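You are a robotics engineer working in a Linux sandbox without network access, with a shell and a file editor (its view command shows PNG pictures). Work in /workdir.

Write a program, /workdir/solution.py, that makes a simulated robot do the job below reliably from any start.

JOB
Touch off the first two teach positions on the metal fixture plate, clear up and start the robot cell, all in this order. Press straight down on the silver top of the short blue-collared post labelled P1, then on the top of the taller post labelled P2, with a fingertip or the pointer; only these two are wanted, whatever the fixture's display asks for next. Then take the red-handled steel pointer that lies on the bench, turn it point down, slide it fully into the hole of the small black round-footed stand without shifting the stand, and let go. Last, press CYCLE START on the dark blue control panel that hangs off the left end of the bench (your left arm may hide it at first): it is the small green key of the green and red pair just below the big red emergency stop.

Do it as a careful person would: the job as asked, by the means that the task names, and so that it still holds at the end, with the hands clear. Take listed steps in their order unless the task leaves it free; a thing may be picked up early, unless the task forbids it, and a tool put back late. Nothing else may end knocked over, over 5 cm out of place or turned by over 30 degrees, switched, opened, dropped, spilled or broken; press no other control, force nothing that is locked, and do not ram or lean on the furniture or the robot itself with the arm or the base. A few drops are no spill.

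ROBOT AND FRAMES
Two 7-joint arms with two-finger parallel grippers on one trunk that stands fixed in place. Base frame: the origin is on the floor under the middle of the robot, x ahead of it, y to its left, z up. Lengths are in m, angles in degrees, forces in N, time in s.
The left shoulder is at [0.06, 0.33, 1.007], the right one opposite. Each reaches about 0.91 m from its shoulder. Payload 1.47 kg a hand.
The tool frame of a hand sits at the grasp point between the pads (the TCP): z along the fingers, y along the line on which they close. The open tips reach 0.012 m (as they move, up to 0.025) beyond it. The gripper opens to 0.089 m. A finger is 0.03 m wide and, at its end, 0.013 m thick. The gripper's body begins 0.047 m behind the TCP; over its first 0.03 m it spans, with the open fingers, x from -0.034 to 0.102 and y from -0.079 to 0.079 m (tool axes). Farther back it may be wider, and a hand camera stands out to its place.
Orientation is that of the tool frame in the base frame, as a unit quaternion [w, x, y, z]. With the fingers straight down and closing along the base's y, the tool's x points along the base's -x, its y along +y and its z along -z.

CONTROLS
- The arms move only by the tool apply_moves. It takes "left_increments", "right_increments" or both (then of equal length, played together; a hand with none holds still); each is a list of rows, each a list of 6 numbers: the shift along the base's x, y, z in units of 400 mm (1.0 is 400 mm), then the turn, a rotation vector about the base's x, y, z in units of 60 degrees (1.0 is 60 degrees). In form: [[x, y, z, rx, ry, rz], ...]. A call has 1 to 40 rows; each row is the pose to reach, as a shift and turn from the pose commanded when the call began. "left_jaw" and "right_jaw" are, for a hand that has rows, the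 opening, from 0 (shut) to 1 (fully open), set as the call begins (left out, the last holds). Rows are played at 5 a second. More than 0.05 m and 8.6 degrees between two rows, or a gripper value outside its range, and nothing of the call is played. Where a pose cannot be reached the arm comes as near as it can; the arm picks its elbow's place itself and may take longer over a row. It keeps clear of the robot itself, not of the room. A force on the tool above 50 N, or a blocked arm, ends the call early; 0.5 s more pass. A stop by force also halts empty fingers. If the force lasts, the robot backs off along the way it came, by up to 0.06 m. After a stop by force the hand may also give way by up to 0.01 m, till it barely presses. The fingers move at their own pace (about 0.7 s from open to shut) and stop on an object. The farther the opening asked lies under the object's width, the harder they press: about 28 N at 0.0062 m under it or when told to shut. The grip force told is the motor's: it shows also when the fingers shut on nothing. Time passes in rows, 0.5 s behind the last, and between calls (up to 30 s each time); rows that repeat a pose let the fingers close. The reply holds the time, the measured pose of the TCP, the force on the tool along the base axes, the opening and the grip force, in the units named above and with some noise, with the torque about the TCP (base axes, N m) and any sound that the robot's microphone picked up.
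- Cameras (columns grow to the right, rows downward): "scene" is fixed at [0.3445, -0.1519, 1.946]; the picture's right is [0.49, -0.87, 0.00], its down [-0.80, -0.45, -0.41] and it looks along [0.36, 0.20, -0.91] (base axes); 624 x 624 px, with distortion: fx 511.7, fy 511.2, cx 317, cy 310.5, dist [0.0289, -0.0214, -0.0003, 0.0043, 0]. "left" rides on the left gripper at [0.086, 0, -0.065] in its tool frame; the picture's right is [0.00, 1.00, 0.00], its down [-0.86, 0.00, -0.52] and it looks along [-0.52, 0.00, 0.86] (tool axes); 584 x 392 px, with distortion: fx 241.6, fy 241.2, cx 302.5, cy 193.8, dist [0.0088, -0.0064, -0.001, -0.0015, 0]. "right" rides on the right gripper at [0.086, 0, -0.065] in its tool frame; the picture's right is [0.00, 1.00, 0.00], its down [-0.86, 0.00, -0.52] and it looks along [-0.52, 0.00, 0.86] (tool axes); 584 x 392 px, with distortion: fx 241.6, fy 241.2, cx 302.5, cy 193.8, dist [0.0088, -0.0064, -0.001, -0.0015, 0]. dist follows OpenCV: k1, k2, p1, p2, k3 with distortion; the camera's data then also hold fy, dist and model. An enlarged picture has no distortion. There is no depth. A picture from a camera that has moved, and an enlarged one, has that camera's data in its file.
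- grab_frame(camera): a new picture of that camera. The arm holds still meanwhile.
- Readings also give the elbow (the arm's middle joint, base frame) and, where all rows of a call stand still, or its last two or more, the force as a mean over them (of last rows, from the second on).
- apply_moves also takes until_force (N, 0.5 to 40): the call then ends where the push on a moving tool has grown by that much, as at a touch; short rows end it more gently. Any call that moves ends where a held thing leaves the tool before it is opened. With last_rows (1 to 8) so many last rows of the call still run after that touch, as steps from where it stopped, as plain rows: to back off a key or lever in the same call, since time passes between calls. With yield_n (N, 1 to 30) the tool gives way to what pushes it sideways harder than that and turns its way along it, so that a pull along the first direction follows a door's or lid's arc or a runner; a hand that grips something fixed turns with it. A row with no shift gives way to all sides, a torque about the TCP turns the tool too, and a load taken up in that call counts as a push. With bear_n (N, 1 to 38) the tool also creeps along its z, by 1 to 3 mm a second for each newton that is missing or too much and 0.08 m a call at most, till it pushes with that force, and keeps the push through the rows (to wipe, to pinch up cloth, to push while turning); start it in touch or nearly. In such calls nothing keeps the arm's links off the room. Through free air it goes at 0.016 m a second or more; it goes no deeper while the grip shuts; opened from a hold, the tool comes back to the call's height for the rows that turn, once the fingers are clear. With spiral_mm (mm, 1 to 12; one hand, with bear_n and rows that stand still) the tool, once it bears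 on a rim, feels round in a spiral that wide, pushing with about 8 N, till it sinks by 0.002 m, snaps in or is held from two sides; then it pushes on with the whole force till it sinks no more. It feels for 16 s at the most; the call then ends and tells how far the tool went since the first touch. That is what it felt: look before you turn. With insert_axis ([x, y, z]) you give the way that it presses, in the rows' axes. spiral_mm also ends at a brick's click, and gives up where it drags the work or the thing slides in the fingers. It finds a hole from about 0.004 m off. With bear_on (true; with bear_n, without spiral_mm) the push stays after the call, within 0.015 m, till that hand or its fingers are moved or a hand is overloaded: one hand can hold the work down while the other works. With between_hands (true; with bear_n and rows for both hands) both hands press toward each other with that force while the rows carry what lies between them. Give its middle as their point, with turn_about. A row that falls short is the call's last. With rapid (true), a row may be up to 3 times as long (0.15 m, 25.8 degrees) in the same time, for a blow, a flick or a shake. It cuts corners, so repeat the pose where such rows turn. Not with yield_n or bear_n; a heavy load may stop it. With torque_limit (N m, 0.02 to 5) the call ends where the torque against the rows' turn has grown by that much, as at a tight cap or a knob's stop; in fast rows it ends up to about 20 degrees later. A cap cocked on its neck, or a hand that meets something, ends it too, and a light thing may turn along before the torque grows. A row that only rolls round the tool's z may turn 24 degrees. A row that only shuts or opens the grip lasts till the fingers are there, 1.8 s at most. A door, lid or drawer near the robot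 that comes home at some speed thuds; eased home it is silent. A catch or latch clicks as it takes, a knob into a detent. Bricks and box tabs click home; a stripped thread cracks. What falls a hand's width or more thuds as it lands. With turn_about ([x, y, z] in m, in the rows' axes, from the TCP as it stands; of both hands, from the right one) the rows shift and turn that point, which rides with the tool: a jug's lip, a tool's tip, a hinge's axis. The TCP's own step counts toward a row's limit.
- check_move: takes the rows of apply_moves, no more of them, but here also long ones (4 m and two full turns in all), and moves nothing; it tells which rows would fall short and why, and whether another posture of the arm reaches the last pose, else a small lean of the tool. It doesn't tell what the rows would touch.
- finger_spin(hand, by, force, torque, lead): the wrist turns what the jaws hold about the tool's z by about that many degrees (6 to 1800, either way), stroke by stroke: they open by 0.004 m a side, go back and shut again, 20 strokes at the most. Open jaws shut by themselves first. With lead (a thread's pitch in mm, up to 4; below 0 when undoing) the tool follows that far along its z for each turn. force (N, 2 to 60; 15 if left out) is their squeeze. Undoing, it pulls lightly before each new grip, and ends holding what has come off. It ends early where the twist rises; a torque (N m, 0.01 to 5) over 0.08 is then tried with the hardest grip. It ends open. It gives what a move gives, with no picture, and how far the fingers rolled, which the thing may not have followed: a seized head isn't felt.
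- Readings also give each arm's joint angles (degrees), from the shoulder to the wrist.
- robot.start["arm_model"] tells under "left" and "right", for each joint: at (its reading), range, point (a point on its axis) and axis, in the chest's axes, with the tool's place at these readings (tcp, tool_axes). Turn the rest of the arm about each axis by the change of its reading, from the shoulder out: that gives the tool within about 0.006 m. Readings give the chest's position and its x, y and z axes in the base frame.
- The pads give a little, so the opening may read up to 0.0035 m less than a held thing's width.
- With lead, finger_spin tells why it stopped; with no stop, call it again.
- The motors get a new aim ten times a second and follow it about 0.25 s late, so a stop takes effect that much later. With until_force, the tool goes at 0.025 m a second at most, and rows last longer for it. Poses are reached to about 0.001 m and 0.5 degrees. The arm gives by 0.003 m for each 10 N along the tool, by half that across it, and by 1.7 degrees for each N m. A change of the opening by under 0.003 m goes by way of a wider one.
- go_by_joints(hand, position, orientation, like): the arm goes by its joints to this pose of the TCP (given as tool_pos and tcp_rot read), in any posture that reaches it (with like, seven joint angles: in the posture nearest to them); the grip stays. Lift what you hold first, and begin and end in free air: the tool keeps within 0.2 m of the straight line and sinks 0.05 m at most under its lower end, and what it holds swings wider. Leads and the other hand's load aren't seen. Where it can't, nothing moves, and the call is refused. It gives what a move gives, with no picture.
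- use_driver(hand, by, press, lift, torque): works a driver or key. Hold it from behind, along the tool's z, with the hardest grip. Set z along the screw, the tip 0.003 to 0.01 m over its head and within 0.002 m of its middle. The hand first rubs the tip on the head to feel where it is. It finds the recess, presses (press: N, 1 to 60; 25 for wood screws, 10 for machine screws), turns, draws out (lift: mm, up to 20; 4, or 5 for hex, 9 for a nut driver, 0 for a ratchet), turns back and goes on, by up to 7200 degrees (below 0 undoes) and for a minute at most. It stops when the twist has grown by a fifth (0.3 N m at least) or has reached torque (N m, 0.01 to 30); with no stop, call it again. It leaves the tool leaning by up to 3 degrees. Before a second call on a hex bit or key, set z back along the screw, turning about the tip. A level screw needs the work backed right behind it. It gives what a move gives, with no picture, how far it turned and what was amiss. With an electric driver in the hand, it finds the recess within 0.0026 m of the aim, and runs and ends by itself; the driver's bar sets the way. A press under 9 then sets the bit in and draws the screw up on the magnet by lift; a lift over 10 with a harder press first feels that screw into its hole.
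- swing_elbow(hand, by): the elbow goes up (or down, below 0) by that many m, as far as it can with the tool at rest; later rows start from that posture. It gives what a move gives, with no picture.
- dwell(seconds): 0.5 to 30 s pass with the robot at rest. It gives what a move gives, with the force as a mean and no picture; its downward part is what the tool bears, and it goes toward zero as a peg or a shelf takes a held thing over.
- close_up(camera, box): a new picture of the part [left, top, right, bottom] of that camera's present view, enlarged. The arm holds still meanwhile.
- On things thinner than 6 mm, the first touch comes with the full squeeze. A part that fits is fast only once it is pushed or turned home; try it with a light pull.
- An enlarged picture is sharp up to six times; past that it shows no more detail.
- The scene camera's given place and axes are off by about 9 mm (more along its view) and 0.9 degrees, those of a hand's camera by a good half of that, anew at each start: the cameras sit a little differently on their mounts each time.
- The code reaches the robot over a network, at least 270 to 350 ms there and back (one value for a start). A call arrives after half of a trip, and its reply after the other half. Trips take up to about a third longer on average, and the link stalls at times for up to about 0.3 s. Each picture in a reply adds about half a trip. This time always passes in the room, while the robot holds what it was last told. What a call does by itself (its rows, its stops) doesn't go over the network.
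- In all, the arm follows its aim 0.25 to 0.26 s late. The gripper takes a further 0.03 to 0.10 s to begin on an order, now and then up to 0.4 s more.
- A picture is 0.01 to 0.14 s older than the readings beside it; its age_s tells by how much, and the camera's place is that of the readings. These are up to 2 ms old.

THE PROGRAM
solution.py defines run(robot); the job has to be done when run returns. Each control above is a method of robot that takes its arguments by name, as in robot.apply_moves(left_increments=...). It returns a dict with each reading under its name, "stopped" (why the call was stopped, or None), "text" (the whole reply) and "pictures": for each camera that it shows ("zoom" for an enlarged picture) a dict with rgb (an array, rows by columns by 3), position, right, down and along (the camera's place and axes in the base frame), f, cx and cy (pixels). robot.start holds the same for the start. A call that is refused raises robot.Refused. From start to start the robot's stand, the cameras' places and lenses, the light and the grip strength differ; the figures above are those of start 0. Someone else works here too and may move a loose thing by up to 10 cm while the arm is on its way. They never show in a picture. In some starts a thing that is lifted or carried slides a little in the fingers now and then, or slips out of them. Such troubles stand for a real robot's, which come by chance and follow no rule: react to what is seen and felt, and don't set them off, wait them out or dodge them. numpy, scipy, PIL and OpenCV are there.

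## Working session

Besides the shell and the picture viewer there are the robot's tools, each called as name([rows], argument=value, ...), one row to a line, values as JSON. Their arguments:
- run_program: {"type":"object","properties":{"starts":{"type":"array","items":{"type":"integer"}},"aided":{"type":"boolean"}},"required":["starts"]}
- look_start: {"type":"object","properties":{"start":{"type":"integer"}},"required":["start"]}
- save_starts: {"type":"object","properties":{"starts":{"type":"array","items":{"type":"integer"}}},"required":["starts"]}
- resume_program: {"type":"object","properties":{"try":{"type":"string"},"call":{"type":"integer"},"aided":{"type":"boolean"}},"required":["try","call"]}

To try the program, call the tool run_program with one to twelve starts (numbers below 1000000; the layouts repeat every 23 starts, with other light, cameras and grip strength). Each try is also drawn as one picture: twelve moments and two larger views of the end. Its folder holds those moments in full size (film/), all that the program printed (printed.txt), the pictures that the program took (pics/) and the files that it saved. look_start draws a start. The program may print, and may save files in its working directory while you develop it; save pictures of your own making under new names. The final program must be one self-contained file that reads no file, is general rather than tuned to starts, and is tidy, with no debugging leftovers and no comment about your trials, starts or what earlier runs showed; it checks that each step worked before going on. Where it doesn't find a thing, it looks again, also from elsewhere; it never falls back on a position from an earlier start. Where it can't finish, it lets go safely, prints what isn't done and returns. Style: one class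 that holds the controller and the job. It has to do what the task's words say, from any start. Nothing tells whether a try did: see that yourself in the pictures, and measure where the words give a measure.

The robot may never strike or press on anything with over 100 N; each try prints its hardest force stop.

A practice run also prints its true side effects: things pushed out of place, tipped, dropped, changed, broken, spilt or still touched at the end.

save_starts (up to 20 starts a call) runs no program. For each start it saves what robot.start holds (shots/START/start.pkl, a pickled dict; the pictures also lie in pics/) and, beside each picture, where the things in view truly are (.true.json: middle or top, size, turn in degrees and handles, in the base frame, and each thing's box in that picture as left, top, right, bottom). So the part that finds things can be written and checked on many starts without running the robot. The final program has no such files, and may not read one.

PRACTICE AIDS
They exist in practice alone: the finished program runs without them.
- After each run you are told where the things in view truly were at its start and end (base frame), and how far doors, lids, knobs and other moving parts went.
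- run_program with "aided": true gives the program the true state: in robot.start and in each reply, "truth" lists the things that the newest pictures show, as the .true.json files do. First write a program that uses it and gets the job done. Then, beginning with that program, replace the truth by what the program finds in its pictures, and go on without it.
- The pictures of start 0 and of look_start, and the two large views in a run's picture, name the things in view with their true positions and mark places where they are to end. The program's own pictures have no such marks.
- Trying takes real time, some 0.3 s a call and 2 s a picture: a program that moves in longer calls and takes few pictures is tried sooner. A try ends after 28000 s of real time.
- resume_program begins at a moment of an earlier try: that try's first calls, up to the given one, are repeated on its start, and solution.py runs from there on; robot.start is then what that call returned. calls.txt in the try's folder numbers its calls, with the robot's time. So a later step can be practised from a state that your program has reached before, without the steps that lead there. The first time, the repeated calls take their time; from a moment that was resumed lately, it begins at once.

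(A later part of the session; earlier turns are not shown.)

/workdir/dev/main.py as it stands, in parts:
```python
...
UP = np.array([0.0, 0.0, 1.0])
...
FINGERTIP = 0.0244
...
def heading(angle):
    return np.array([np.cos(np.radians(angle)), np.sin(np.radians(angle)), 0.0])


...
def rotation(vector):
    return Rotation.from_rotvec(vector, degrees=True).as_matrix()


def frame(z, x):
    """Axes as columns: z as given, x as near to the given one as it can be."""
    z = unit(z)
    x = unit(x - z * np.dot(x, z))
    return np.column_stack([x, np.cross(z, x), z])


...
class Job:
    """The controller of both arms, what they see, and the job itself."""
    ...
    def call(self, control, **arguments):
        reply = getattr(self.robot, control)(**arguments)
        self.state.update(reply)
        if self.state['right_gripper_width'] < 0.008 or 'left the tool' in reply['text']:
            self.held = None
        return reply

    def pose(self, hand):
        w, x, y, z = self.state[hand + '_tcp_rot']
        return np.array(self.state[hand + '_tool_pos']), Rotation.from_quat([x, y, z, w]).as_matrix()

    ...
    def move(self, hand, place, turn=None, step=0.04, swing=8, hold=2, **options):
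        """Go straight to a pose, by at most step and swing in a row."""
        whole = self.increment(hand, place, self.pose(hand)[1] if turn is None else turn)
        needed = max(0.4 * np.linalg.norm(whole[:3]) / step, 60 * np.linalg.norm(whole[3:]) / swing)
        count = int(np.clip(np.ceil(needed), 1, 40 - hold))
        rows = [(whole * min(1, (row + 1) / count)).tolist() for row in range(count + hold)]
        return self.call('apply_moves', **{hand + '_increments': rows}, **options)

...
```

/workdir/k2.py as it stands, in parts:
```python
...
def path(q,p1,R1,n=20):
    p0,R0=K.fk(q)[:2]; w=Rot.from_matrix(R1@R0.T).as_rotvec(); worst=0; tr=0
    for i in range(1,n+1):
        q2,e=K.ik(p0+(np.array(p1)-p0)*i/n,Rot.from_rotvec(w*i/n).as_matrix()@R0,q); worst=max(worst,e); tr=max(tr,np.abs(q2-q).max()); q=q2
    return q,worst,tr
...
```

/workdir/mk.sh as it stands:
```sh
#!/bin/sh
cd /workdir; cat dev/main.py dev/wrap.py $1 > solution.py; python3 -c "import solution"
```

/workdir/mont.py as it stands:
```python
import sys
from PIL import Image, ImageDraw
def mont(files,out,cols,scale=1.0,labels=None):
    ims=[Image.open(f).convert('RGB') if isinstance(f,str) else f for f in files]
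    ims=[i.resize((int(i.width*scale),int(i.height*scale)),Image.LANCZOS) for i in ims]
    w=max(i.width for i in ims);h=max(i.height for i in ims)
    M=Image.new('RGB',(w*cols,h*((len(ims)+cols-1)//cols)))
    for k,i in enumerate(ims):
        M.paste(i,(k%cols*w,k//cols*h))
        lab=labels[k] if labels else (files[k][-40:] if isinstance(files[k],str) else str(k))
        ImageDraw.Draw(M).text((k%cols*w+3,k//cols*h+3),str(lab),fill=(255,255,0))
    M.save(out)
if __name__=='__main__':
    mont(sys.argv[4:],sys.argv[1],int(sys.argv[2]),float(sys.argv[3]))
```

```bash
cd /workdir; cat runs/009_start3/trace.txt | cut -c1-190
```

```text
#1 t2 apply_moves r [0.3428, -0.1895, 1.2552] F[-1.1, 0.8, 0.4] w0.0 el1.29 j7 -139
#2 t5 apply_moves l [0.3109, 0.0773, 1.2899] F[0.1, -0.5, 0.1] w0.0001 el1.31 j7 -135
travel left (0.55,0.42,1.15) R(-15,90,-15)
 =in_reach True
 #3 t8 apply_moves l [0.3889, 0.1917, 1.2431] F[-0.5, 0.4, 0.2] w0.0001 el1.27 j7 -99
 #4 t11 apply_moves l [0.4719, 0.3058, 1.1964] F[0.2, -0.6, -0.2] w0.0001 el1.23 j7 -73
 #5 t14 apply_moves l [0.5506, 0.4216, 1.1506] F[0.7, -0.2, 0.3] w0.0001 el1.13 j7 -76
=travel True
#6 t14 grab_frame TRUE [0.48, -0.243, 0.859] 0.0
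find_posts 
 travel right (0.43,-0.2,1.24) R(0,45,0)
  =in_reach True
  #7 t17 apply_moves r [0.3715, -0.1938, 1.2499] F[0.0, -1.0, 0.1] w0.0 el1.29 j7 -82
  #8 t20 apply_moves r [0.4007, -0.1957, 1.2447] F[-0.4, -0.5, 0.3] w0.0 el1.27 j7 -25
  #9 t23 apply_moves r [0.4298, -0.2004, 1.2399] F[0.5, -0.5, 0.3] w0.0 el1.26 j7 32
 =travel True
 #10 t23 grab_frame TRUE [0.48, -0.243, 0.859] 0.0
 #11 t23 close_up
 =read_label 1
 #12 t23 close_up
 #13 t23 close_up
 =read_label 3
 #14 t23 close_up
 =read_label 5
 #15 t23 close_up
 =read_label 2
 measure_posts [0.6496, -0.2348, 0.9304] [0.7886, -0.246, 1.0319]
  travel right [0.6091, -0.2504, 1.1819] R(-70,25,0)
   =in_reach True
   #16 t30 apply_moves r [0.5198, -0.2249, 1.2103] F[0.3, -0.7, 0.0] w0.0 el1.30 j7 54
   #17 t32 apply_moves r [0.6093, -0.2503, 1.1833] F[0.0, 0.0, 0.1] w0.0 el1.30 j7 81
  =travel True
  #18 t32 close_up
  #19 t32 close_up
  travel right [0.5891, -0.2104, 1.1819] R(60,40,20)
   =in_reach True
   #20 t36 apply_moves r [0.5987, -0.2304, 1.1827] F[-1.1, -0.3, -0.7] w0.0 el1.30 j7 15
   #21 t39 apply_moves r [0.5897, -0.211, 1.1809] F[-0.7, 1.0, -0.8] w0.0 el1.30 j7 -51
  =travel True
  #22 t39 close_up
  #23 t39 close_up
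  travel right [0.6591, -0.1954, 1.1819] R(130,10,-30)
   =in_reach True
   #24 t43 apply_moves r [0.625, -0.2031, 1.1818] F[-0.1, -0.2, -0.2] w0.0 el1.30 j7 -83
   #25 t46 apply_moves r [0.6575, -0.1957, 1.18] F[0.5, 0.0, -0.6] w0.0 el1.20 j7 -118
  =travel True
  #26 t46 close_up
  #27 t46 close_up
  travel right [0.6091, -0.2404, 1.1819] R(90,25,0)
   =in_reach True
   #28 t50 apply_moves r [0.6098, -0.2411, 1.1838] F[0.0, -0.1, 0.4] w0.0 el1.30 j7 -77
  =travel True
  #29 t50 close_up
  #30 t50 close_up
  calibrate right ((view18,0,[0.6501, -0.2439, 0.9272]),(view19,1,[0.7887, -0.2554, 1.0304]),(view22,0,[0.6437, -0.2333, 0.9249]),(view23,1,[0.7851, -0.2447, 1.02
  =calibrate [[0.6454, -0.2401, 0.9248], [0.7851, -0.2502, 1.0249]]
 =measure_posts True
  stand None held None tops [[0.6454, -0.2401, 0.9248], [0.7851, -0.2502, 1.0249]] mount ([0.0, 0.0, 0.0, 0.0, 0.0, 0.0],[-0.0005, 0.0011, 0.0048, -0.5769, 0.7897, -0.0703])
touch_off 0
 travel right [0.6454, -0.2401, 0.9892] R(90,0,0)
  =in_reach True
  #31 t53 apply_moves r [0.6472, -0.2387, 0.9908] F[-0.1, 0.8, -0.5] w0.0 el1.25 j7 -85
 =travel True
 press right [0.6454, -0.2401, 0.9492] [-0.0, -0.0, -1.0] 0.005
  #32 t55 apply_moves r [0.6445, -0.2412, 0.9629] F[0.1, 0.4, 0.6] w0.0 el1.25 j7 -85
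  #33 t57 apply_moves r [0.6449, -0.2399, 0.9557] F[-0.3, -0.2, 0.0] w0.0 el1.25 j7 -85
  #34 t58 apply_moves r [0.645, -0.24, 0.9548] F[0.4, 0.1, -0.1] w0.0 el1.25 j7 -85
  #35 t60 apply_moves r [0.6456, -0.24, 0.9516] F[0.3, -0.2, 0.5] w0.0 el1.25 j7 -85
  #36 t61 apply_moves r [0.6454, -0.2393, 0.9496] F[-0.1, 1.0, 0.2] w0.0 el1.25 j7 -85
  #37 t63 apply_moves r [0.6459, -0.2403, 0.9473] F[0.3, 1.6, 2.4] w0.0 el1.25 j7 -85
  #38 t65 apply_moves r [0.6456, -0.2402, 0.9449] F[1.2, 0.8, 3.0] w0.0 el1.25 j7 -85 <click>
  #39 t66 apply_moves r [0.6459, -0.2403, 0.9441] F[-2.7, 0.4, 6.9] w0.0 el1.25 j7 -85
  #40 t68 apply_moves r [0.6433, -0.2394, 0.9863] F[0.8, 0.5, 0.0] w0.0 el1.25 j7 -85
 =press True
 travel right [0.5454, -0.2401, 1.0648] R(90,25,0)
  =in_reach True
  #41 t71 apply_moves r [0.5463, -0.2414, 1.0656] F[1.1, 0.1, 0.1] w0.0 el1.30 j7 -71
 =travel True
 collar_lit [0.6454, -0.2401, 0.9248]
  #42 t71 close_up
 =collar_lit True
touch_off 1
 travel right [0.7851, -0.2502, 1.0893] R(90,0,0)
  =in_reach False
  =in_reach False
  =in_reach False
 =travel False
 travel right [0.7809, -0.2502, 1.0889] R(90,10,0)
  =in_reach False
  =in_reach False
  =in_reach False
 =travel False
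 travel right [0.7784, -0.2502, 1.0883] R(90,16,0)
  =in_reach False
  =in_reach False
  =in_reach False
 =travel False
 travel right [0.776, -0.2502, 1.0875] R(90,22,0)
  =in_reach True
  #43 t78 apply_moves r [0.7748, -0.2504, 1.0866] F[0.3, 0.3, 0.7] w0.0 el1.21 j7 -86
 =travel True
 press right [0.776, -0.2502, 1.0475] [-0.0, -0.0, -1.0] 0.005
  #44 t79 apply_moves r [0.7768, -0.2494, 1.0625] F[-0.4, -0.3, -0.6] w0.0 el1.22 j7 -86
  #45 t81 apply_moves r [0.7753, -0.25, 1.055] F[0.0, 0.0, 0.6] w0.0 el1.22 j7 -86
  #46 t82 apply_moves r [0.7758, -0.25, 1.0524] F[-0.2, 0.2, -0.7] w0.0 el1.22 j7 -86
  #47 t84 apply_moves r [0.777, -0.2508, 1.0501] F[0.2, -1.2, 0.4] w0.0 el1.21 j7 -86
  #48 t85 apply_moves r [0.7761, -0.2499, 1.0481] F[0.1, -0.2, 1.9] w0.0 el1.22 j7 -86
  #49 t87 apply_moves r [0.7759, -0.2499, 1.0451] F[0.0, 0.1, 2.1] w0.0 el1.22 j7 -86 <click>
  #50 t88 apply_moves r [0.776, -0.2499, 1.0449] F[0.6, 0.0, 4.6] w0.0 el1.22 j7 -86
  #51 t90 apply_moves r [0.776, -0.2502, 1.0443] F[-4.0, 1.0, 9.0] w0.0 el1.22 j7 -86
  #52 t92 apply_moves r [0.7754, -0.2509, 1.0792] F[-0.4, -0.9, -0.1] w0.0 el1.21 j7 -86
 =press True
 travel right [0.6851, -0.2502, 1.1649] R(90,25,0)
  =in_reach True
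  #53 t94 apply_moves r [0.6855, -0.2519, 1.1659] F[-0.2, -0.1, 0.3] w0.0 el1.28 j7 -84
 =travel True
 collar_lit [0.7851, -0.2502, 1.0249]
  #54 t94 close_up
 =collar_lit True
stow_pointer 
 #55 t97 apply_moves r [0.6857, -0.2519, 1.1662] F[-0.3, -0.8, -0.5] w0.036 el1.28 j7 -84
 find_stand 
  travel right (0.38,-0.2,1.18) R(0,28,0)
   =in_reach True
   #56 t100 apply_moves r [0.5348, -0.2237, 1.1711] F[-0.1, -1.1, 0.0] w0.036 el1.30 j7 -25
   #57 t102 apply_moves r [0.3778, -0.2017, 1.1824] F[0.2, -0.5, -0.3] w0.036 el1.25 j7 26
  =travel True
  #58 t102 grab_frame TRUE [0.48, -0.243, 0.859] 0.0
  travel right (0.42,-0.12,1.15) R(60,25,0)
   =in_reach True
   #59 t106 apply_moves r [0.4202, -0.1189, 1.148] F[-0.6, 0.3, -0.1] w0.036 el1.29 j7 -20
  =travel True
  #60 t106 grab_frame TRUE [0.48, -0.243, 0.859] 0.0
  measure_stand [0.9928, -0.2496, 0.8498]
   #61 t106 close_up
   =support 0.1596
  =measure_stand False
   stand None held None tops [[0.6454, -0.2401, 0.9248], [0.7851, -0.2502, 1.0249]] mount ([0.0, 0.0, 0.0, 0.0, 0.0, 0.0],[-0.0005, 0.0011, 0.0048, -0.5769, 0.7897, -0.0703])
  measure_stand [0.6473, -0.0983, 0.8498]
   #62 t106 close_up
   =support 0.9892
  =measure_stand True
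   stand [0.6505, -0.1004, 0.8502] held None tops [[0.6454, -0.2401, 0.9248], [0.7851, -0.2502, 1.0249]] mount ([0.0, 0.0, 0.0, 0.0, 0.0, 0.0],[-0.0005, 0.0011, 0.0048, -0.5769, 0.7897, -0.0
 find_pointer 
  #63 t106 grab_frame TRUE [0.48, -0.243, 0.859] 0.0
  spot_pointer view63
   #64 t106 close_up
   =support 0.8608
   =support 0.859
  =spot_pointer ([0.4805, -0.3146, 0.8587],[-0.0003, 1.0, -0.0])
 =find_pointer ([0.4805, -0.3146, 0.8587],[-0.0003, 1.0, -0.0])
 pick_up ([0.4805, -0.3146, 0.8587],[-0.0003, 1.0, -0.0])
  approach ([0.4805, -0.3146, 0.8587],[-0.0003, 1.0, -0.0])
   travel right [0.4805, -0.2596, 0.9242] R(90,0,-0)
    =in_reach True
    #65 t113 apply_moves r [0.483, -0.2592, 0.9243] F[-0.5, 0.2, 0.4] w0.036 el1.30 j7 -78
   =travel True
  =approach ((0,1,0.055),False)
  #66 t113 grab_frame TRUE [0.381, -0.274, 0.859] -143.0
  spot_pointer view66
   #67 t113 close_up
   =support 0.7075
   =support 0.7128
  =spot_pointer ([0.4179, -0.3199, 0.8587],[-0.6024, 0.7982, 0.0])
  approach ([0.4179, -0.3199, 0.8587],[-0.6024, 0.7982, 0.0])
   travel right [0.395, -0.2896, 0.9281] R(127,40,127)
    =in_reach True
    #68 t118 apply_moves r [0.3935, -0.2885, 0.9275] F[-0.5, 0.8, -0.5] w0.036 el1.30 j7 -148
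   =travel True
  =approach ((40,1,0.038),True)
  #69 t118 grab_frame TRUE [0.381, -0.274, 0.859] -143.0
  spot_pointer view69
   #70 t118 close_up
   =support 0.9885
   =support 1
  =spot_pointer ([0.4251, -0.3312, 0.8587],[-0.6221, 0.7829, -0.0])
  approach ([0.4251, -0.3312, 0.8587],[-0.6221, 0.7829, -0.0])
   travel right [0.4015, -0.3015, 0.9281] R(128,40,128)
    =in_reach True
    #71 t122 apply_moves r [0.4009, -0.3029, 0.9284] F[0.2, 0.3, 0.2] w0.036 el1.30 j7 -150
   =travel True
  =approach ((40,1,0.038),True)
  #72 t122 grab_frame TRUE [0.381, -0.274, 0.859] -143.0
  spot_pointer view72
   #73 t122 close_up
   =support 0.9882
   =support 1
  =spot_pointer ([0.4252, -0.3314, 0.8587],[-0.624, 0.7814, 0.0])
  #74 t125 apply_moves r [0.4019, -0.3013, 0.9139] F[0.1, -0.5, 0.0] w0.036 el1.30 j7 -152
  #75 t127 apply_moves r [0.401, -0.3027, 0.8862] F[-0.4, -0.2, -0.2] w0.036 el1.29 j7 -155
  #76 t130 apply_moves r [0.4011, -0.3019, 0.8784] F[0.1, -0.3, 0.4] w0.036 el1.29 j7 -157 STOP stopped in row 8 (right hand): the force on the tool changed by as muc
  #77 t131 apply_moves r [0.4015, -0.3007, 0.8804] F[0.3, -0.9, 0.1] w0.036 el1.29 j7 -156
  #78 t133 apply_moves r [0.4015, -0.3007, 0.8805] F[0.2, 0.6, 0.5] w0.0179 el1.29 j7 -156
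  #79 t135 apply_moves r [0.4023, -0.301, 0.9284] F[0.8, -0.2, -1.8] w0.0179 el1.30 j7 -151
 =pick_up True
 insert 
  =free_spot [0.46, -0.2, 0.8498]
  travel right [0.4415, -0.1884, 0.996] R(150,50,-30)
   =in_reach True
   #80 t139 apply_moves r [0.4218, -0.2464, 0.9615] F[-0.2, -0.8, -1.7] w0.0179 el1.29 j7 -120
   #81 t142 apply_moves r [0.4414, -0.1878, 0.9965] F[-0.1, 0.0, -1.9] w0.0179 el1.29 j7 -77
  =travel True
  travel right [0.58, -0.0589, 1.0214] R(150,50,-30)
   =in_reach True
   #82 t145 apply_moves r [0.579, -0.0585, 1.0222] F[-0.6, -0.8, -1.5] w0.0179 el1.28 j7 -75
  =travel True
  measure_stand [0.6505, -0.1004, 0.8502]
   #83 t145 close_up
   =support 0.8728
  =measure_stand True
   stand [0.65, -0.0999, 0.8495] held ([-0.0437, -0.0004, -0.0082],[0.7655, -0.0061, 0.6434]) tops [[0.6454, -0.2401, 0.9248], [0.7851, -0.2502, 1.0249]] mount ([0.0, 0.0, 0.0, 0.0, 0.0, 0.0
  measure_held 
   #84 t145 grab_frame TRUE [0.598, -0.069, 0.988] -64.0
   #85 t145 close_up
   #86 t145 close_up
   #87 t145 close_up
   =edge_support 0.7681
   =edge_support 0.7681
   =edge_support 0.7681
   =edge_support 0.7697
   =edge_support 0.7681
   =edge_support 0.7697
  =measure_held True
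   stand [0.65, -0.0999, 0.8495] held ([-0.0427, -0.0011, -0.0076],[0.7626, 0.0179, 0.6467]) tops [[0.6454, -0.2401, 0.9248], [0.7851, -0.2502, 1.0249]] mount ([0.0, 0.0, 0.0, 0.0, 0.0, 0.0]
  fits_stand -30
  =fits_stand True
  hover -30
   #88 t152 apply_moves r [0.5792, -0.0593, 1.0313] F[0.9, 0.5, -1.5] w0.0179 el1.29 j7 -78
   #89 t154 apply_moves r [0.6324, -0.0893, 1.0316] F[0.0, 0.3, -1.0] w0.0179 el1.28 j7 -82
   measure_stand [0.65, -0.0999, 0.8495]
    #90 t154 close_up
    =support 1
   =measure_stand True
    stand [0.6505, -0.1006, 0.8495] held ([-0.0427, -0.0011, -0.0076],[0.7626, 0.0179, 0.6467]) tops [[0.6454, -0.2401, 0.9248], [0.7851, -0.2502, 1.0249]] mount ([0.0, 0.0, 0.0, 0.0, 0.0, 0
   has_slid 
    seen_handle [0.6512, -0.1003, 1.0691] [0.001, 0.0011, -1.0] (0.01,0.01,0.015,5,5)
     #91 t154 grab_frame TRUE [0.651, -0.1, 0.998] -63.0
     =support 1
    =seen_handle (view91,([0.6523, -0.1011, 1.07],R(61,8,-29)),1)
   =has_slid True
  =hover False
  travel right [0.5797, -0.0596, 1.022] R(151,50,-30)
   =in_reach True
   #92 t157 apply_moves r [0.5781, -0.0595, 1.0323] F[-0.2, 0.1, -2.1] w0.0179 el1.29 j7 -78
   #93 t159 apply_moves r [0.5796, -0.0594, 1.0215] F[0.3, 0.3, -1.3] w0.0179 el1.28 j7 -77
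  =travel True
  measure_stand [0.6505, -0.1006, 0.8495]
   #94 t159 close_up
   =support 0.8978
  =measure_stand True
   stand [0.65, -0.1002, 0.8496] held ([-0.0427, -0.0011, -0.0076],[0.7626, 0.0179, 0.6467]) tops [[0.6454, -0.2401, 0.9248], [0.7851, -0.2502, 1.0249]] mount ([0.0, 0.0, 0.0, 0.0, 0.0, 0.0]
  measure_held 
   #95 t159 grab_frame TRUE [0.598, -0.07, 0.988] -63.0
   #96 t159 close_up
   #97 t159 close_up
   #98 t159 close_up
   =edge_support 0.7888
   =edge_support 0.7871
   =edge_support 0.7888
   =edge_support 0.7855
   =edge_support 0.7871
   =edge_support 0.7888
  =measure_held True
   stand [0.65, -0.1002, 0.8496] held ([-0.0431, -0.0012, -0.0079],[0.7628, 0.0175, 0.6463]) tops [[0.6454, -0.2401, 0.9248], [0.7851, -0.2502, 1.0249]] mount ([0.0, 0.0, 0.0, 0.0, 0.0, 0.0]
  fits_stand -30
  =fits_stand True
  hover -30
   #99 t165 apply_moves r [0.5795, -0.0585, 1.0321] F[-0.1, 0.0, -0.3] w0.0179 el1.28 j7 -78
   #100 t167 apply_moves r [0.632, -0.0899, 1.0306] F[0.1, 0.4, -1.5] w0.0179 el1.28 j7 -82
   measure_stand [0.65, -0.1002, 0.8496]
    #101 t167 close_up
    =support 1
   =measure_stand True
    stand [0.6505, -0.1006, 0.8493] held ([-0.0431, -0.0012, -0.0079],[0.7628, 0.0175, 0.6463]) tops [[0.6454, -0.2401, 0.9248], [0.7851, -0.2502, 1.0249]] mount ([0.0, 0.0, 0.0, 0.0, 0.0, 0
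   has_slid 
    seen_handle [0.6508, -0.1011, 1.0686] [0.0005, 0.001, -1.0] (0.01,0.01,0.015,5,5)
     #102 t167 grab_frame TRUE [0.651, -0.1, 0.997] -63.0
     =support 1
    =seen_handle (view102,([0.6517, -0.1019, 1.0689],R(61,8,-29)),1)
   =has_slid False
  =hover True
  slide_in -30
   #103 t170 apply_moves r [0.6322, -0.0901, 1.0261] F[-0.1, 0.4, -1.6] w0.0179 el1.28 j7 -82
   #104 t172 apply_moves r [0.6307, -0.0887, 1.0184] F[-0.2, 0.0, -1.1] w0.0179 el1.27 j7 -81
   #105 t178 apply_moves r [0.6323, -0.0896, 0.9686] F[0.1, 0.2, -2.0] w0.0179 el1.27 j7 -74
   #106 t181 apply_moves r [0.6329, -0.0896, 0.9602] F[-0.2, 0.3, 0.2] w0.0179 el1.27 j7 -73 STOP stopped in row 9 (right hand): the force on the tool changed by as muc
   seen_handle [0.6516, -0.1008, 0.9982] [0.0032, 0.0012, -1.0]
    #107 t181 grab_frame TRUE [0.651, -0.1, 0.926] -63.0
    =support 0.8125
   =seen_handle (view107,([0.6511, -0.1017, 0.9982],R(61,1,53)),0.8125)
   #108 t184 apply_moves r [0.6319, -0.0892, 0.9601] F[0.2, -0.2, 0.1] w0.0534 el1.27 j7 -73
   #109 t186 apply_moves r [0.5795, -0.0586, 0.979] F[-0.2, 0.4, -0.2] w0.0534 el1.28 j7 -71
   #110 t188 apply_moves r [0.5442, -0.0395, 1.0012] F[-1.1, -0.7, 0.0] w0.0534 el1.28 j7 -72
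  =slide_in True
 pointer_in_stand 
  #111 t190 apply_moves r [0.5443, -0.0395, 1.0012] F[0.4, 0.2, -0.4] w0.0353 el1.28 j7 -72
  travel right [0.5639, -0.0506, 1.0083] R(150,50,-30)
   =in_reach True
   #112 t192 apply_moves r [0.5635, -0.051, 1.0081] F[-0.1, 0.4, -0.2] w0.0353 el1.28 j7 -73
  =travel True
  seen_handle [0.6505, -0.1006, 0.9983] [-0.0, -0.0, -1.0]
   #113 t192 grab_frame TRUE [0.653, -0.1, 0.926] -63.0
   =support 0.8654
  =seen_handle (view113,([0.6511, -0.0996, 0.9992],R(60,1,60)),0.8654)
 =pointer_in_stand True
start_cycle 
 travel right (0.38,-0.2,1.18) R(0,28,0)
  =in_reach True
  #114 t195 apply_moves r [0.5043, -0.1008, 1.0663] F[0.3, -0.3, -0.3] w0.0353 el1.31 j7 -40
  #115 t198 apply_moves r [0.4407, -0.1501, 1.1232] F[-0.1, -0.1, 0.0] w0.0353 el1.29 j7 -12
  #116 t201 apply_moves r [0.3795, -0.2003, 1.1789] F[0.2, -1.1, 0.7] w0.0353 el1.25 j7 19
 =travel True
 #117 t201 grab_frame TRUE [0.653, -0.1, 0.926] -63.0
 find_start_key 
  travel left (0.55,0.42,1.15) R(-15,90,-15)
   =in_reach True
  =travel True
  #118 t201 grab_frame TRUE [0.653, -0.1, 0.926] -63.0
  #119 t201 close_up
  =key_pairs ([[0.8837, 0.2736, 1.1245], [0.8692, 0.2484, 1.1248]])
  measure_keys [[0.8837, 0.2736, 1.1245], [0.8692, 0.2484, 1.1248]]
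   travel left [0.7526, 0.3974, 1.0995] R(-76,90,-36)
    =in_reach True
    #120 t205 apply_moves l [0.7529, 0.3968, 1.0977] F[0.0, 0.8, -0.6] w0.0001 el1.05 j7 -109
   =travel True
   #121 t205 close_up
   =key_pairs ([[0.8704, 0.2758, 1.1253], [0.8574, 0.2508, 1.1253]])
   travel left [0.6948, 0.2991, 1.1003] R(30,90,-10)
    =in_reach True
    #122 t209 apply_moves l [0.7231, 0.3497, 1.1006] F[0.1, -0.3, -0.7] w0.0001 el1.10 j7 -84
    #123 t211 apply_moves l [0.6952, 0.2975, 1.1006] F[0.2, -0.4, -0.3] w0.0001 el1.04 j7 -62
   =travel True
   #124 t211 close_up
   =key_pairs ([[0.8725, 0.2816, 1.1238], [0.8599, 0.2562, 1.1237]])
   travel left [0.7537, 0.3343, 1.0988] R(-44,90,-24)
    =in_reach True
    #125 t214 apply_moves l [0.7239, 0.3164, 1.0995] F[-0.5, -0.7, 0.1] w0.0001 el1.09 j7 -79
    #126 t216 apply_moves l [0.7547, 0.3346, 1.0978] F[0.3, 0.0, 0.0] w0.0001 el1.10 j7 -93
   =travel True
   #127 t216 close_up
   =key_pairs ([[0.8721, 0.2763, 1.1257], [0.8589, 0.251, 1.1257]])
   travel left [0.7807, 0.3168, 1.1007] R(-24,90,-24)
    =in_reach True
    #128 t219 apply_moves l [0.7802, 0.3161, 1.1016] F[-0.5, -0.1, -0.7] w0.0001 el1.09 j7 -83
   =travel True
   #129 t219 close_up
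   =key_pairs ([[0.8733, 0.2782, 1.1249], [0.8606, 0.2525, 1.1249]])
   calibrate left ((view121,0,[0.8704, 0.2758, 1.1253]),(view121,1,[0.8574, 0.2508, 1.1253]),(view124,0,[0.8725, 0.2816, 1.1238]),(view124,1,[0.8599, 0.2562, 1.123
   =calibrate [[0.8773, 0.2752, 1.1192], [0.8649, 0.2496, 1.1191]]
  =measure_keys ([0.8764, 0.2756, 1.1192],[0.8998, -0.4362, 0.0])
   stand [0.6505, -0.1006, 0.8493] held None tops [[0.6454, -0.2401, 0.9248], [0.7851, -0.2502, 1.0249]] mount ([0.0005, 0.0004, 0.0079, -0.6277, 0.2019, -0.0118],[-0.0005, 0.0011, 0.0048, -
 =find_start_key ([0.8764, 0.2756, 1.1192],[0.8998, -0.4362, 0.0])
 travel left [0.8185, 0.3037, 1.1192] R(-26,90,-26)
  =in_reach True
  #130 t221 apply_moves l [0.8177, 0.3039, 1.1197] F[0.0, 0.2, 0.4] w0.0001 el1.10 j7 -82
 =travel True
 press left [0.8545, 0.2863, 1.1192] [0.8998, -0.4362, 0.0] 0.002
  #131 t223 apply_moves l [0.8417, 0.2932, 1.1191] F[-0.3, 0.0, 0.4] w0.0001 el1.10 j7 -81
  #132 t225 apply_moves l [0.8471, 0.2893, 1.1198] F[0.6, 0.4, 0.9] w0.0001 el1.10 j7 -81
  #133 t227 apply_moves l [0.8503, 0.2879, 1.1187] F[0.2, 0.3, 0.6] w0.0001 el1.10 j7 -81
  #134 t228 apply_moves l [0.8519, 0.2873, 1.1196] F[0.9, 1.1, -0.7] w0.0001 el1.10 j7 -81
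  #135 t230 apply_moves l [0.8553, 0.2863, 1.1189] F[0.9, 0.4, 0.2] w0.0001 el1.10 j7 -81
  #136 t231 apply_moves l [0.8562, 0.2856, 1.1191] F[-0.3, 0.2, 0.4] w0.0001 el1.10 j7 -81
  #137 t233 apply_moves l [0.8578, 0.2852, 1.1192] F[-20.0, 5.9, 0.9] w0.0001 el1.10 j7 -81 <click>
  #138 t234 apply_moves l [0.8202, 0.3029, 1.1176] F[0.1, 0.4, -0.3] w0.0001 el1.10 j7 -80
 =press True
 #139 t237 apply_moves l [0.6721, 0.3743, 1.1206] F[0.6, 0.0, -0.4] w0.0001 el1.10 j7 -84
```

View /workdir/runs/009_start3/film.png

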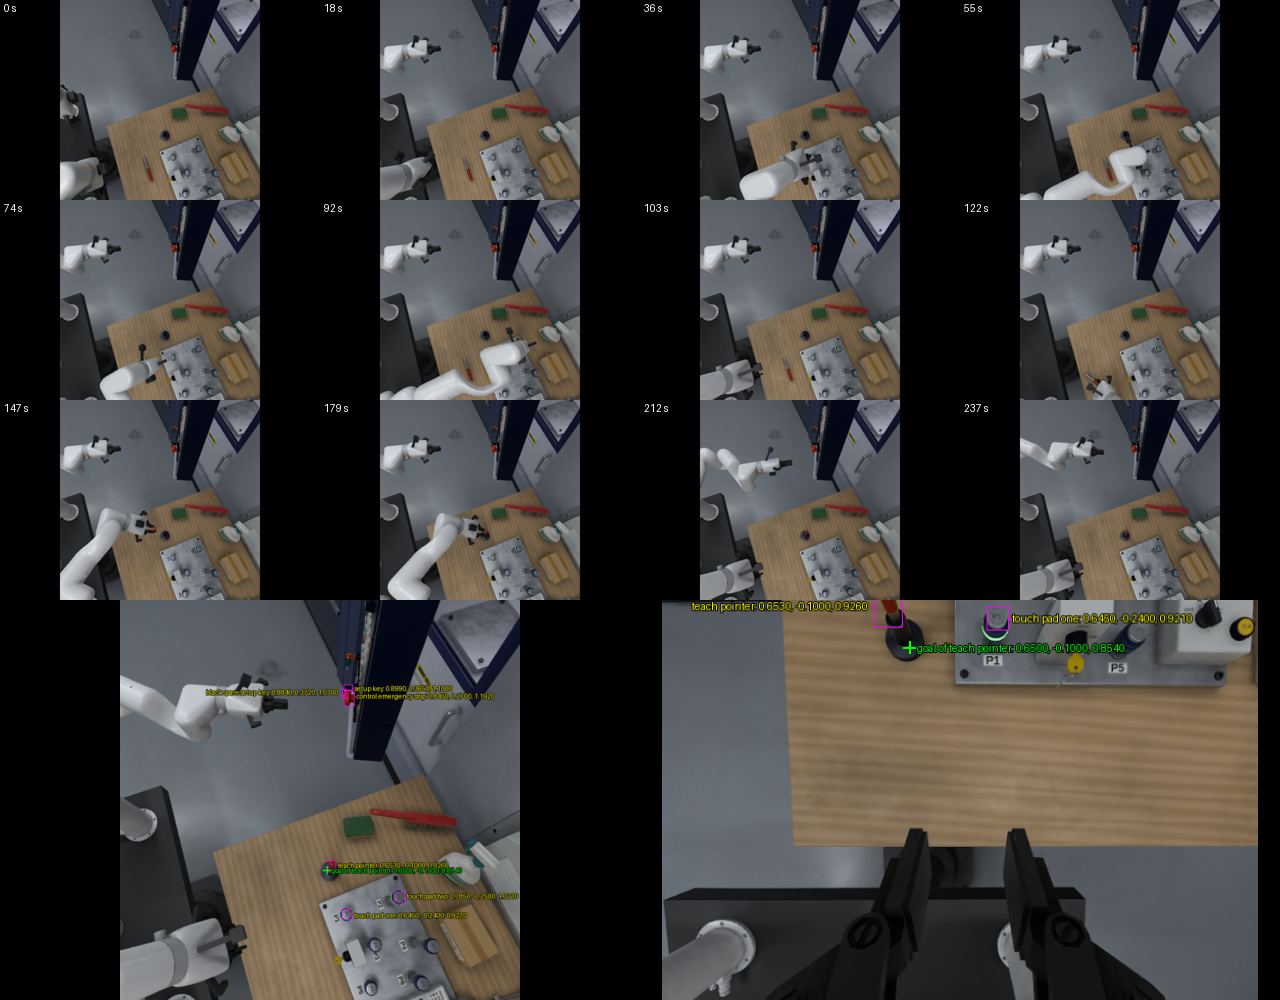

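```bash
cd /workdir; tail -32 runs/007_start3/solution.py; grep -n "key\|click" runs/007_start3/printed.txt | tail; tail -8 runs/007_start3/calls.txt | cut -c1-250; cat > dev/l.py <<'E'
import sys; sys.path[:0]=['/workdir','/workdir/dev']
import pickle,glob,numpy as np
from PIL import Image
from mont import mont
def load(run): return pickle.load(open(glob.glob(f'/workdir/runs/{run}/log.pkl')[0],'rb'))
if __name__=='__main__':
    ims=[];labs=[]
    for a in sys.argv[3:]:
        run,ns=a.split(':'); L={e['n']:e for e in load(run)}
        for n in ns.split(','): ims.append(Image.fromarray(L[int(n)]['pic']['rgb'])); labs.append(run+' #'+n)
    mont(ims,'/workdir/v/a.png',int(sys.argv[1]),float(sys.argv[2]),labs)
E
python3 dev/l.py 3 0.9 009_start3:121,124,129,58,60,66
```

```text
        off=c-x.pose('right')[0]-0.0725*UP
        mouth=np.array(x.T['pointer stand_top']['top'])+0.056*UP
        x.move('right',mouth-0.06*f+0.005*UP-off,R,step=0.02,hold=2); x.grab('right','near'); c=x.ptr('near')
        mouth=np.array(x.T['pointer stand_top']['top'])+0.056*UP
        x.zoom('right',[180,0,420,160],'near0'); x.zoom('right',[180,120,420,280],'near1'); x.zoom('right',[180,232,420,392],'near2')
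        off=c-x.pose('right')[0]-0.0725*UP
        x.move('right',mouth-0.06*f+0.012*UP-off,R,step=0.02)
        x.move('right',mouth+0.012*UP-off,R,step=0.02,hold=2); x.grab('right','hover'); c=x.ptr('hover'); x.zoom('right',[205,0,385,120],'hoverz')
        if x.s['right_gripper_width']<0.012: print('LOST'); return
        e=mouth-c; e[2]=0; p=x.aim['right'][0]+e
        x.move('right',p-0.014*UP,R,step=0.003,hold=2); x.zoom('right',[205,0,385,120],'mouthz')
        x.move('right',p-0.056*UP,R,step=0.002); x.grab('right','in'); x.ptr('in')
        x.move('right',p-0.08*UP,R,step=0.002,until_force=4,tag='seat'); x.grab('right','seated'); x.ptr('seated')
        p=x.aim['right'][0]
        x.move('right',p,R,jaw=0.5,hold=4)
        x.move('right',p-0.06*f+0.02*UP,R); x.grab('right','after'); x.ptr('after')
        x.move('right',p-0.1*f+0.06*UP,R,hold=2); x.grab('right','after2'); x.zoomat('right',mouth+0.015*UP,100,'after2z'); print('STAND',x.T.get('pointer stand'))
    insert()
    x.grab('scene','sc'); x.ptr('end')
    x.move('right',[.45,-.25,1.15],R)
    x.move('left',[.55,.33,1.15],rolled(0,0),step=0.04,turn=8)
    x.move('left',[.55,.42,1.15],rolled(-15,0),hold=2)
    x.grab('left','lookA'); x.move('left',[.55,.28,1.15],rolled(-5,0),hold=2); x.grab('left','lookB')
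    K=H('cycle start key'); n=unit(x.T['cycle start key']['axis']); sd=np.cross(UP,n)
    x.zoomat('left',K+0.035*UP,50,'lookz')
    for k,(o,R) in enumerate([(-.16*n+.06*sd-.03*UP,rolled(-36,40)),(-.16*n-.05*sd-.03*UP,rolled(-10,-40)),(-.09*n-0.02*UP,rolled(-26,0))]):
        x.move('left',K+o,R,step=0.04,turn=8,hold=2); x.zoomat('left',K-0.014*sd,45,f'key{k}')
    c=K-0.0244*n
    x.move('left',c-0.015*n,R,hold=2)
    x.move('left',c+0.012*n,R,step=0.002,until_force=10,tag='key')
    x.move('left',c-0.02*n,R)
    x.move('left',K-.25*n,R)
14:  >> heard: click
21:  >> heard: click
70:  >> heard: click, click
72:mv key left 149.1 [0.8581 0.286  1.1194] err [0.5 1.  1.4] [ 0.16 -0.04  0.01] F [-15.0, 9.2, -0.8] w 0.0001 [-7.7, 55.1, -7.9, 56.2, -60.7, -44.9, 59.6]
89 140.7 s apply_moves
90 141.0 s close_up
91 143.6 s apply_moves
92 143.9 s close_up
93 145.7 s apply_moves
94 149.1 s apply_moves
95 150.3 s apply_moves
96 152.8 s apply_moves
```

View /workdir/v/a.png

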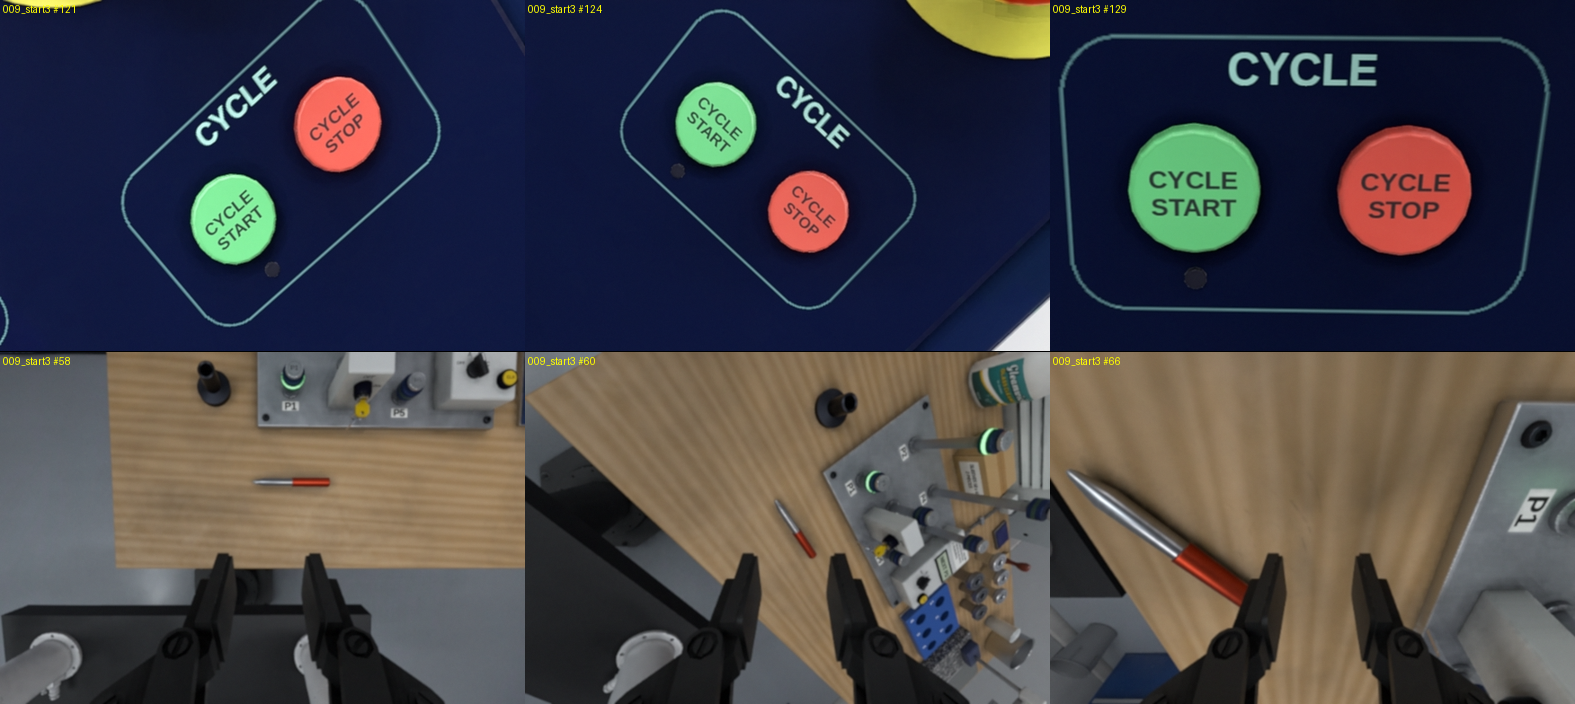

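```bash
cd /workdir; tail -14 runs/009_start3/calls.txt | cut -c1-150; python3 - <<'E'
import sys; sys.path[:0]=['dev']
from l import load
L=load('009_start3')
print([t for t in L[128]['state']['truth'] if 'cycle' in t['name']])
print(L[136]['state']['left_tcp_rot'],L[135]['state']['left_tcp_rot'],L[136]['state']['text'])
E
cat > dev/t_key.py <<'E'

def run(robot):
    robot.start['pictures']={h:robot.grab_frame(camera=h)['pictures'][h] for h in ('left','right')}
    J=Job(robot); way=heading(-26); K=np.array([0.8782,0.275,1.118])
    def key():
        r=J.call('grab_frame',camera='left'); return [{k:v for k,v in t.items() if k not in('name','box','size','axis')} for t in r['truth'] if t['name']=='cycle start key']
    for name,turn,tip in (('flat',frame(way,UP),(0,0,FINGERTIP)),('pitch',frame(way,UP)@rotation((0,-20,0)),(0.011,0,FINGERTIP))):
        touch=K-turn@np.array(tip)
        J.move('left',touch-0.03*way,turn); J.move('left',touch-0.005*way,turn,step=0.005)
        print(name,turn[:,2])
        for d in np.arange(-0.003,0.008,0.001):
            r=J.move('left',touch+d*way,turn,step=0.001,hold=2)
            F=-way@r['left_contact_force']; k=key()
            print(round(d*1000),round((J.pose('left')[0]-touch)@way*1000,1),round(F,1),r['left_wrist_torque'],'click' in r['text'],[v for q in k for a,v in q.items() if 'slid' in a or 'pos' in a or 'value' in a or a=='at'] or k)
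            if F>15: break
        J.move('left',touch-0.03*way,turn)
E
./mk.sh dev/t_key.py
```

```text
161 217.1 s check_move
162 218.9 s apply_moves
163 219.2 s close_up
164 219.8 s check_move
165 221.4 s apply_moves
166 223.2 s apply_moves
167 225.0 s apply_moves
168 226.7 s apply_moves
169 228.1 s apply_moves
170 229.5 s apply_moves
171 231.0 s apply_moves
172 232.6 s apply_moves
173 234.4 s apply_moves
174 236.7 s apply_moves
[{'name': 'cycle start key', 'centre': [0.88, 0.274, 1.118], 'handles': [[0.878, 0.275, 1.118]], 'moves': 'slides', 'axis': [0.9, -0.44, 0.0], 'now': -0.0, 'shut_open': [0.0, 0.002]}, {'name': 'cycle stop key', 'centre': [0.868, 0.249, 1.118], 'handles': [[0.866, 0.249, 1.118]], 'moves': 'slides', 'axis': [0.9, -0.44, 0.0], 'now': -0.0, 'shut_open': [0.0, 0.002]}]
[0.16, 0.69, -0.157, 0.688] [0.157, 0.69, -0.159, 0.689] time: 232.6
left_tool_pos: [0.8578, 0.2852, 1.1192]
left_tcp_rot: [0.16, 0.69, -0.157, 0.688]
left_contact_force: [-20.0, 5.9, 0.9]
left_mean force: [-5.68, 1.63, 0.17]
left_wrist_torque: [0.04, 0.0, -0.1]
left_gripper_width: 0.0001
left_grasp_force: 19.8
left_joint angles: [134.8, -71.5, -93.6, 86.5, 10.4, -14.5, -81.1]
left_elbow: [0.2925, 0.4912, 1.097]
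right_tool_pos: [0.3797, -0.2003, 1.1788]
right_tcp_rot: [0.0, 0.971, 0.0, 0.24]
right_contact_force: [0.5, 0.5, -0.1]
right_mean force: [0.17, 0.18, -0.04]
right_wrist_torque: [0.03, 0.04, -0.02]
right_gripper_width: 0.0353
right_grasp_force: 0.1
right_joint angles: [7.8, -44.8, 13.1, 127.8, 0.4, 69.8, 19.4]
right_elbow: [-0.1083, -0.3403, 1.2494]
left joints allow a turn about the tool's z of: [230.0, -360.0]
chest position: [0.0, 0.0001, 1.0071]
chest axes: [[1.0, 0.0, 0.0001], [0.0, 1.0, 0.0], [-0.0001, 0.0, 1.0]]
heard: click
```

resume_program(try="009_start3", call=165, aided=true)

```text
start 3: the program ran to its end; ended at 264 s after 42 calls; force stops 0; side effects: none; picture: runs/010_start3/film.png
truly, at the start (base frame, m): touch pad one middle [0.645, -0.24, 0.921], slid to -0.0 (shut 0.0, open 0.005); touch pad two middle [0.785, -0.25, 1.021], slid to -0.0 (shut 0.0, open 0.005); teach pointer middle [0.48, -0.243, 0.859], turned 0.0 degrees; pointer stand top [0.65, -0.1, 0.854], turned -90.0 degrees; cycle start key middle [0.88, 0.274, 1.118], slid to -0.0 (shut 0.0, open 0.002); fixture key middle [0.587, -0.34, 0.941], turned -3.0 degrees; fixture key switch middle [0.601, -0.34, 0.941], turned to 90.0 degrees (shut 0.0, open 90.0); plain spare fixture key middle [0.571, -0.339, 0.909], turned to 0.0 degrees (shut 0.0, open 80.0)
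truly, at the end (base frame, m): touch pad one middle [0.645, -0.24, 0.921], slid to -0.0 (shut 0.0, open 0.005); touch pad two middle [0.785, -0.25, 1.021], slid to -0.0 (shut 0.0, open 0.005); teach pointer middle [0.647, -0.1, 0.926], turned -62.0 degrees; pointer stand top [0.65, -0.1, 0.854], turned -90.0 degrees; cycle start key middle [0.88, 0.274, 1.118], slid to -0.0 (shut 0.0, open 0.002); control emergency stop middle [0.845, 0.27, 1.192], slid to 0.0 (shut 0.0, open 0.006); count zero key middle [0.908, 0.331, 1.15], slid to -0.0 (shut 0.0, open 0.002); alarm off button middle [0.888, 0.299, 1.04], slid to -0.0 (shut 0.0, open 0.004); setup key middle [0.899, 0.365, 1.1], turned -116.0 degrees; setup key ring middle [0.884, 0.372, 1.089], turned to 0.0 degrees (shut 0.0, open 360.0); setup key switch middle [0.911, 0.359, 1.1], turned to -0.0 degrees (shut 0.0, open 90.0); black spare setup key middle [0.884, 0.372, 1.07], turned to -0.0 degrees (shut 0.0, open 80.0); lower out button middle [0.903, 0.33, 1.04], slid to -0.0 (shut 0.0, open 0.004); feed stop key middle [0.92, 0.356, 1.15], slid to -0.0 (shut 0.0, open 0.002); reset key middle [0.905, 0.325, 1.195], slid to -0.0 (shut 0.0, open 0.002); belt back button middle [0.918, 0.361, 1.04], slid to -0.0 (shut 0.0, open 0.004)
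truly, parts that move: touch pad one slides from 0 (shut) to 5 (open) mm: -0 at the start, -0 to 5 on the way, -0 at the end; touch pad two slides from 0 (shut) to 5 (open) mm: -0 at the start, -0 to 5 on the way, -0 at the end; cycle start key slides from 0 (shut) to 2 (open) mm: -0 at the start, -0 to 1.6 on the way, -0 at the end; fixture key switch turns from 0 (shut) to 90 (open) degrees: 90 at the start, 90 to 90 on the way, 90 at the end; plain spare fixture key turns from 0 (shut) to 80 (open) degrees: 0 at the start, 0 to 0 on the way, 0 at the end; control emergency stop slides from 0 (shut) to 6 (open) mm: 0 at the start, 0 to 0 on the way, 0 at the end; cycle stop key slides from 0 (shut) to 2 (open) mm: -0 at the start, -0 to -0 on the way, -0 at the end; del key slides from 0 (shut) to 2 (open) mm: -0 at the start, -0 to -0 on the way, -0 at the end
, 0.275, 1.118]], 'moves': 'slides', 'now': -0.0, 'shut_open': [0.0, 0.002]}]
-1 0.0 0.1 [0.02, 0.01, 0.02] False [{'centre': [0.88, 0.274, 1.118], 'handles': [[0.878, 0.275, 1.118]], 'moves': 'slides', 'now': -0.0, 'shut_open': [0.0, 0.002]}]
0 -0.2 -0.7 [0.01, 0.02, 0.02] False [{'centre': [0.88, 0.274, 1.118], 'handles': [[0.878, 0.275, 1.118]], 'moves': 'slides', 'now': -0.0, 'shut_open': [0.0, 0.002]}]
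1 0.6 1.7 [0.0, -0.05, 0.0] False [{'centre': [0.88, 0.274, 1.118], 'handles': [[0.878, 0.274, 1.118]], 'moves': 'slides', 'now': 0.0001, 'shut_open': [0.0, 0.002]}]
2 1.2 2.0 [0.01, -0.02, -0.02] True [{'centre': [0.881, 0.273, 1.118], 'handles': [[0.879, 0.274, 1.118]], 'moves': 'slides', 'now': 0.001, 'shut_open': [0.0, 0.002]}]
3 2.0 4.6 [-0.02, 0.02, -0.07] False [{'centre': [0.881, 0.273, 1.118], 'handles': [[0.88, 0.274, 1.118]], 'moves': 'slides', 'now': 0.0016, 'shut_open': [0.0, 0.002]}]
4 2.1 12.2 [0.01, 0.08, -0.06] False [{'centre': [0.881, 0.273, 1.118], 'handles': [[0.88, 0.274, 1.118]], 'moves': 'slides', 'now': 0.0016, 'shut_open': [0.0, 0.002]}]
5 2.2 16.7 [0.02, 0.05, -0.04] False [{'centre': [0.881, 0.273, 1.118], 'handles': [[0.88, 0.274, 1.118]], 'moves': 'slides', 'now': 0.0016, 'shut_open': [0.0, 0.002]}]
pitch [ 0.8446 -0.4119 -0.342 ]
-3 -3.0 0.4 [0.03, -0.03, 0.01] False [{'centre': [0.88, 0.274, 1.118], 'handles': [[0.878, 0.275, 1.118]], 'moves': 'slides', 'now': -0.0, 'shut_open': [0.0, 0.002]}]
-2 -1.2 0.5 [0.0, -0.02, -0.01] False [{'centre': [0.88, 0.274, 1.118], 'handles': [[0.878, 0.275, 1.118]], 'moves': 'slides', 'now': -0.0, 'shut_open': [0.0, 0.002]}]
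-1 -1.4 0.2 [0.0, 0.02, 0.01] False [{'centre': [0.88, 0.274, 1.118], 'handles': [[0.878, 0.275, 1.118]], 'moves': 'slides', 'now': -0.0, 'shut_open': [0.0, 0.002]}]
0 -0.4 1.0 [0.0, 0.02, -0.02] False [{'centre': [0.88, 0.274, 1.118], 'handles': [[0.879, 0.274, 1.118]], 'moves': 'slides', 'now': 0.0005, 'shut_open': [0.0, 0.002]}]
1 0.3 2.1 [-0.03, 0.0, 0.02] True [{'centre': [0.881, 0.273, 1.118], 'handles': [[0.88, 0.274, 1.118]], 'moves': 'slides', 'now': 0.0014, 'shut_open': [0.0, 0.002]}]
2 0.7 7.6 [0.0, -0.06, -0.01] False []
3 1.2 13.3 [-0.01, -0.1, -0.04] False [{'centre': [0.881, 0.273, 1.118], 'handles': [[0.88, 0.274, 1.118]], 'moves': 'slides', 'now': 0.0016, 'shut_open': [0.0, 0.002]}]
4 1.2 22.4 [-0.04, -0.13, -0.14] False [{'centre': [0.881, 0.273, 1.118], 'handles': [[0.88, 0.274, 1.118]], 'moves': 'slides', 'now': 0.0016, 'shut_open': [0.0, 0.002]}]
```

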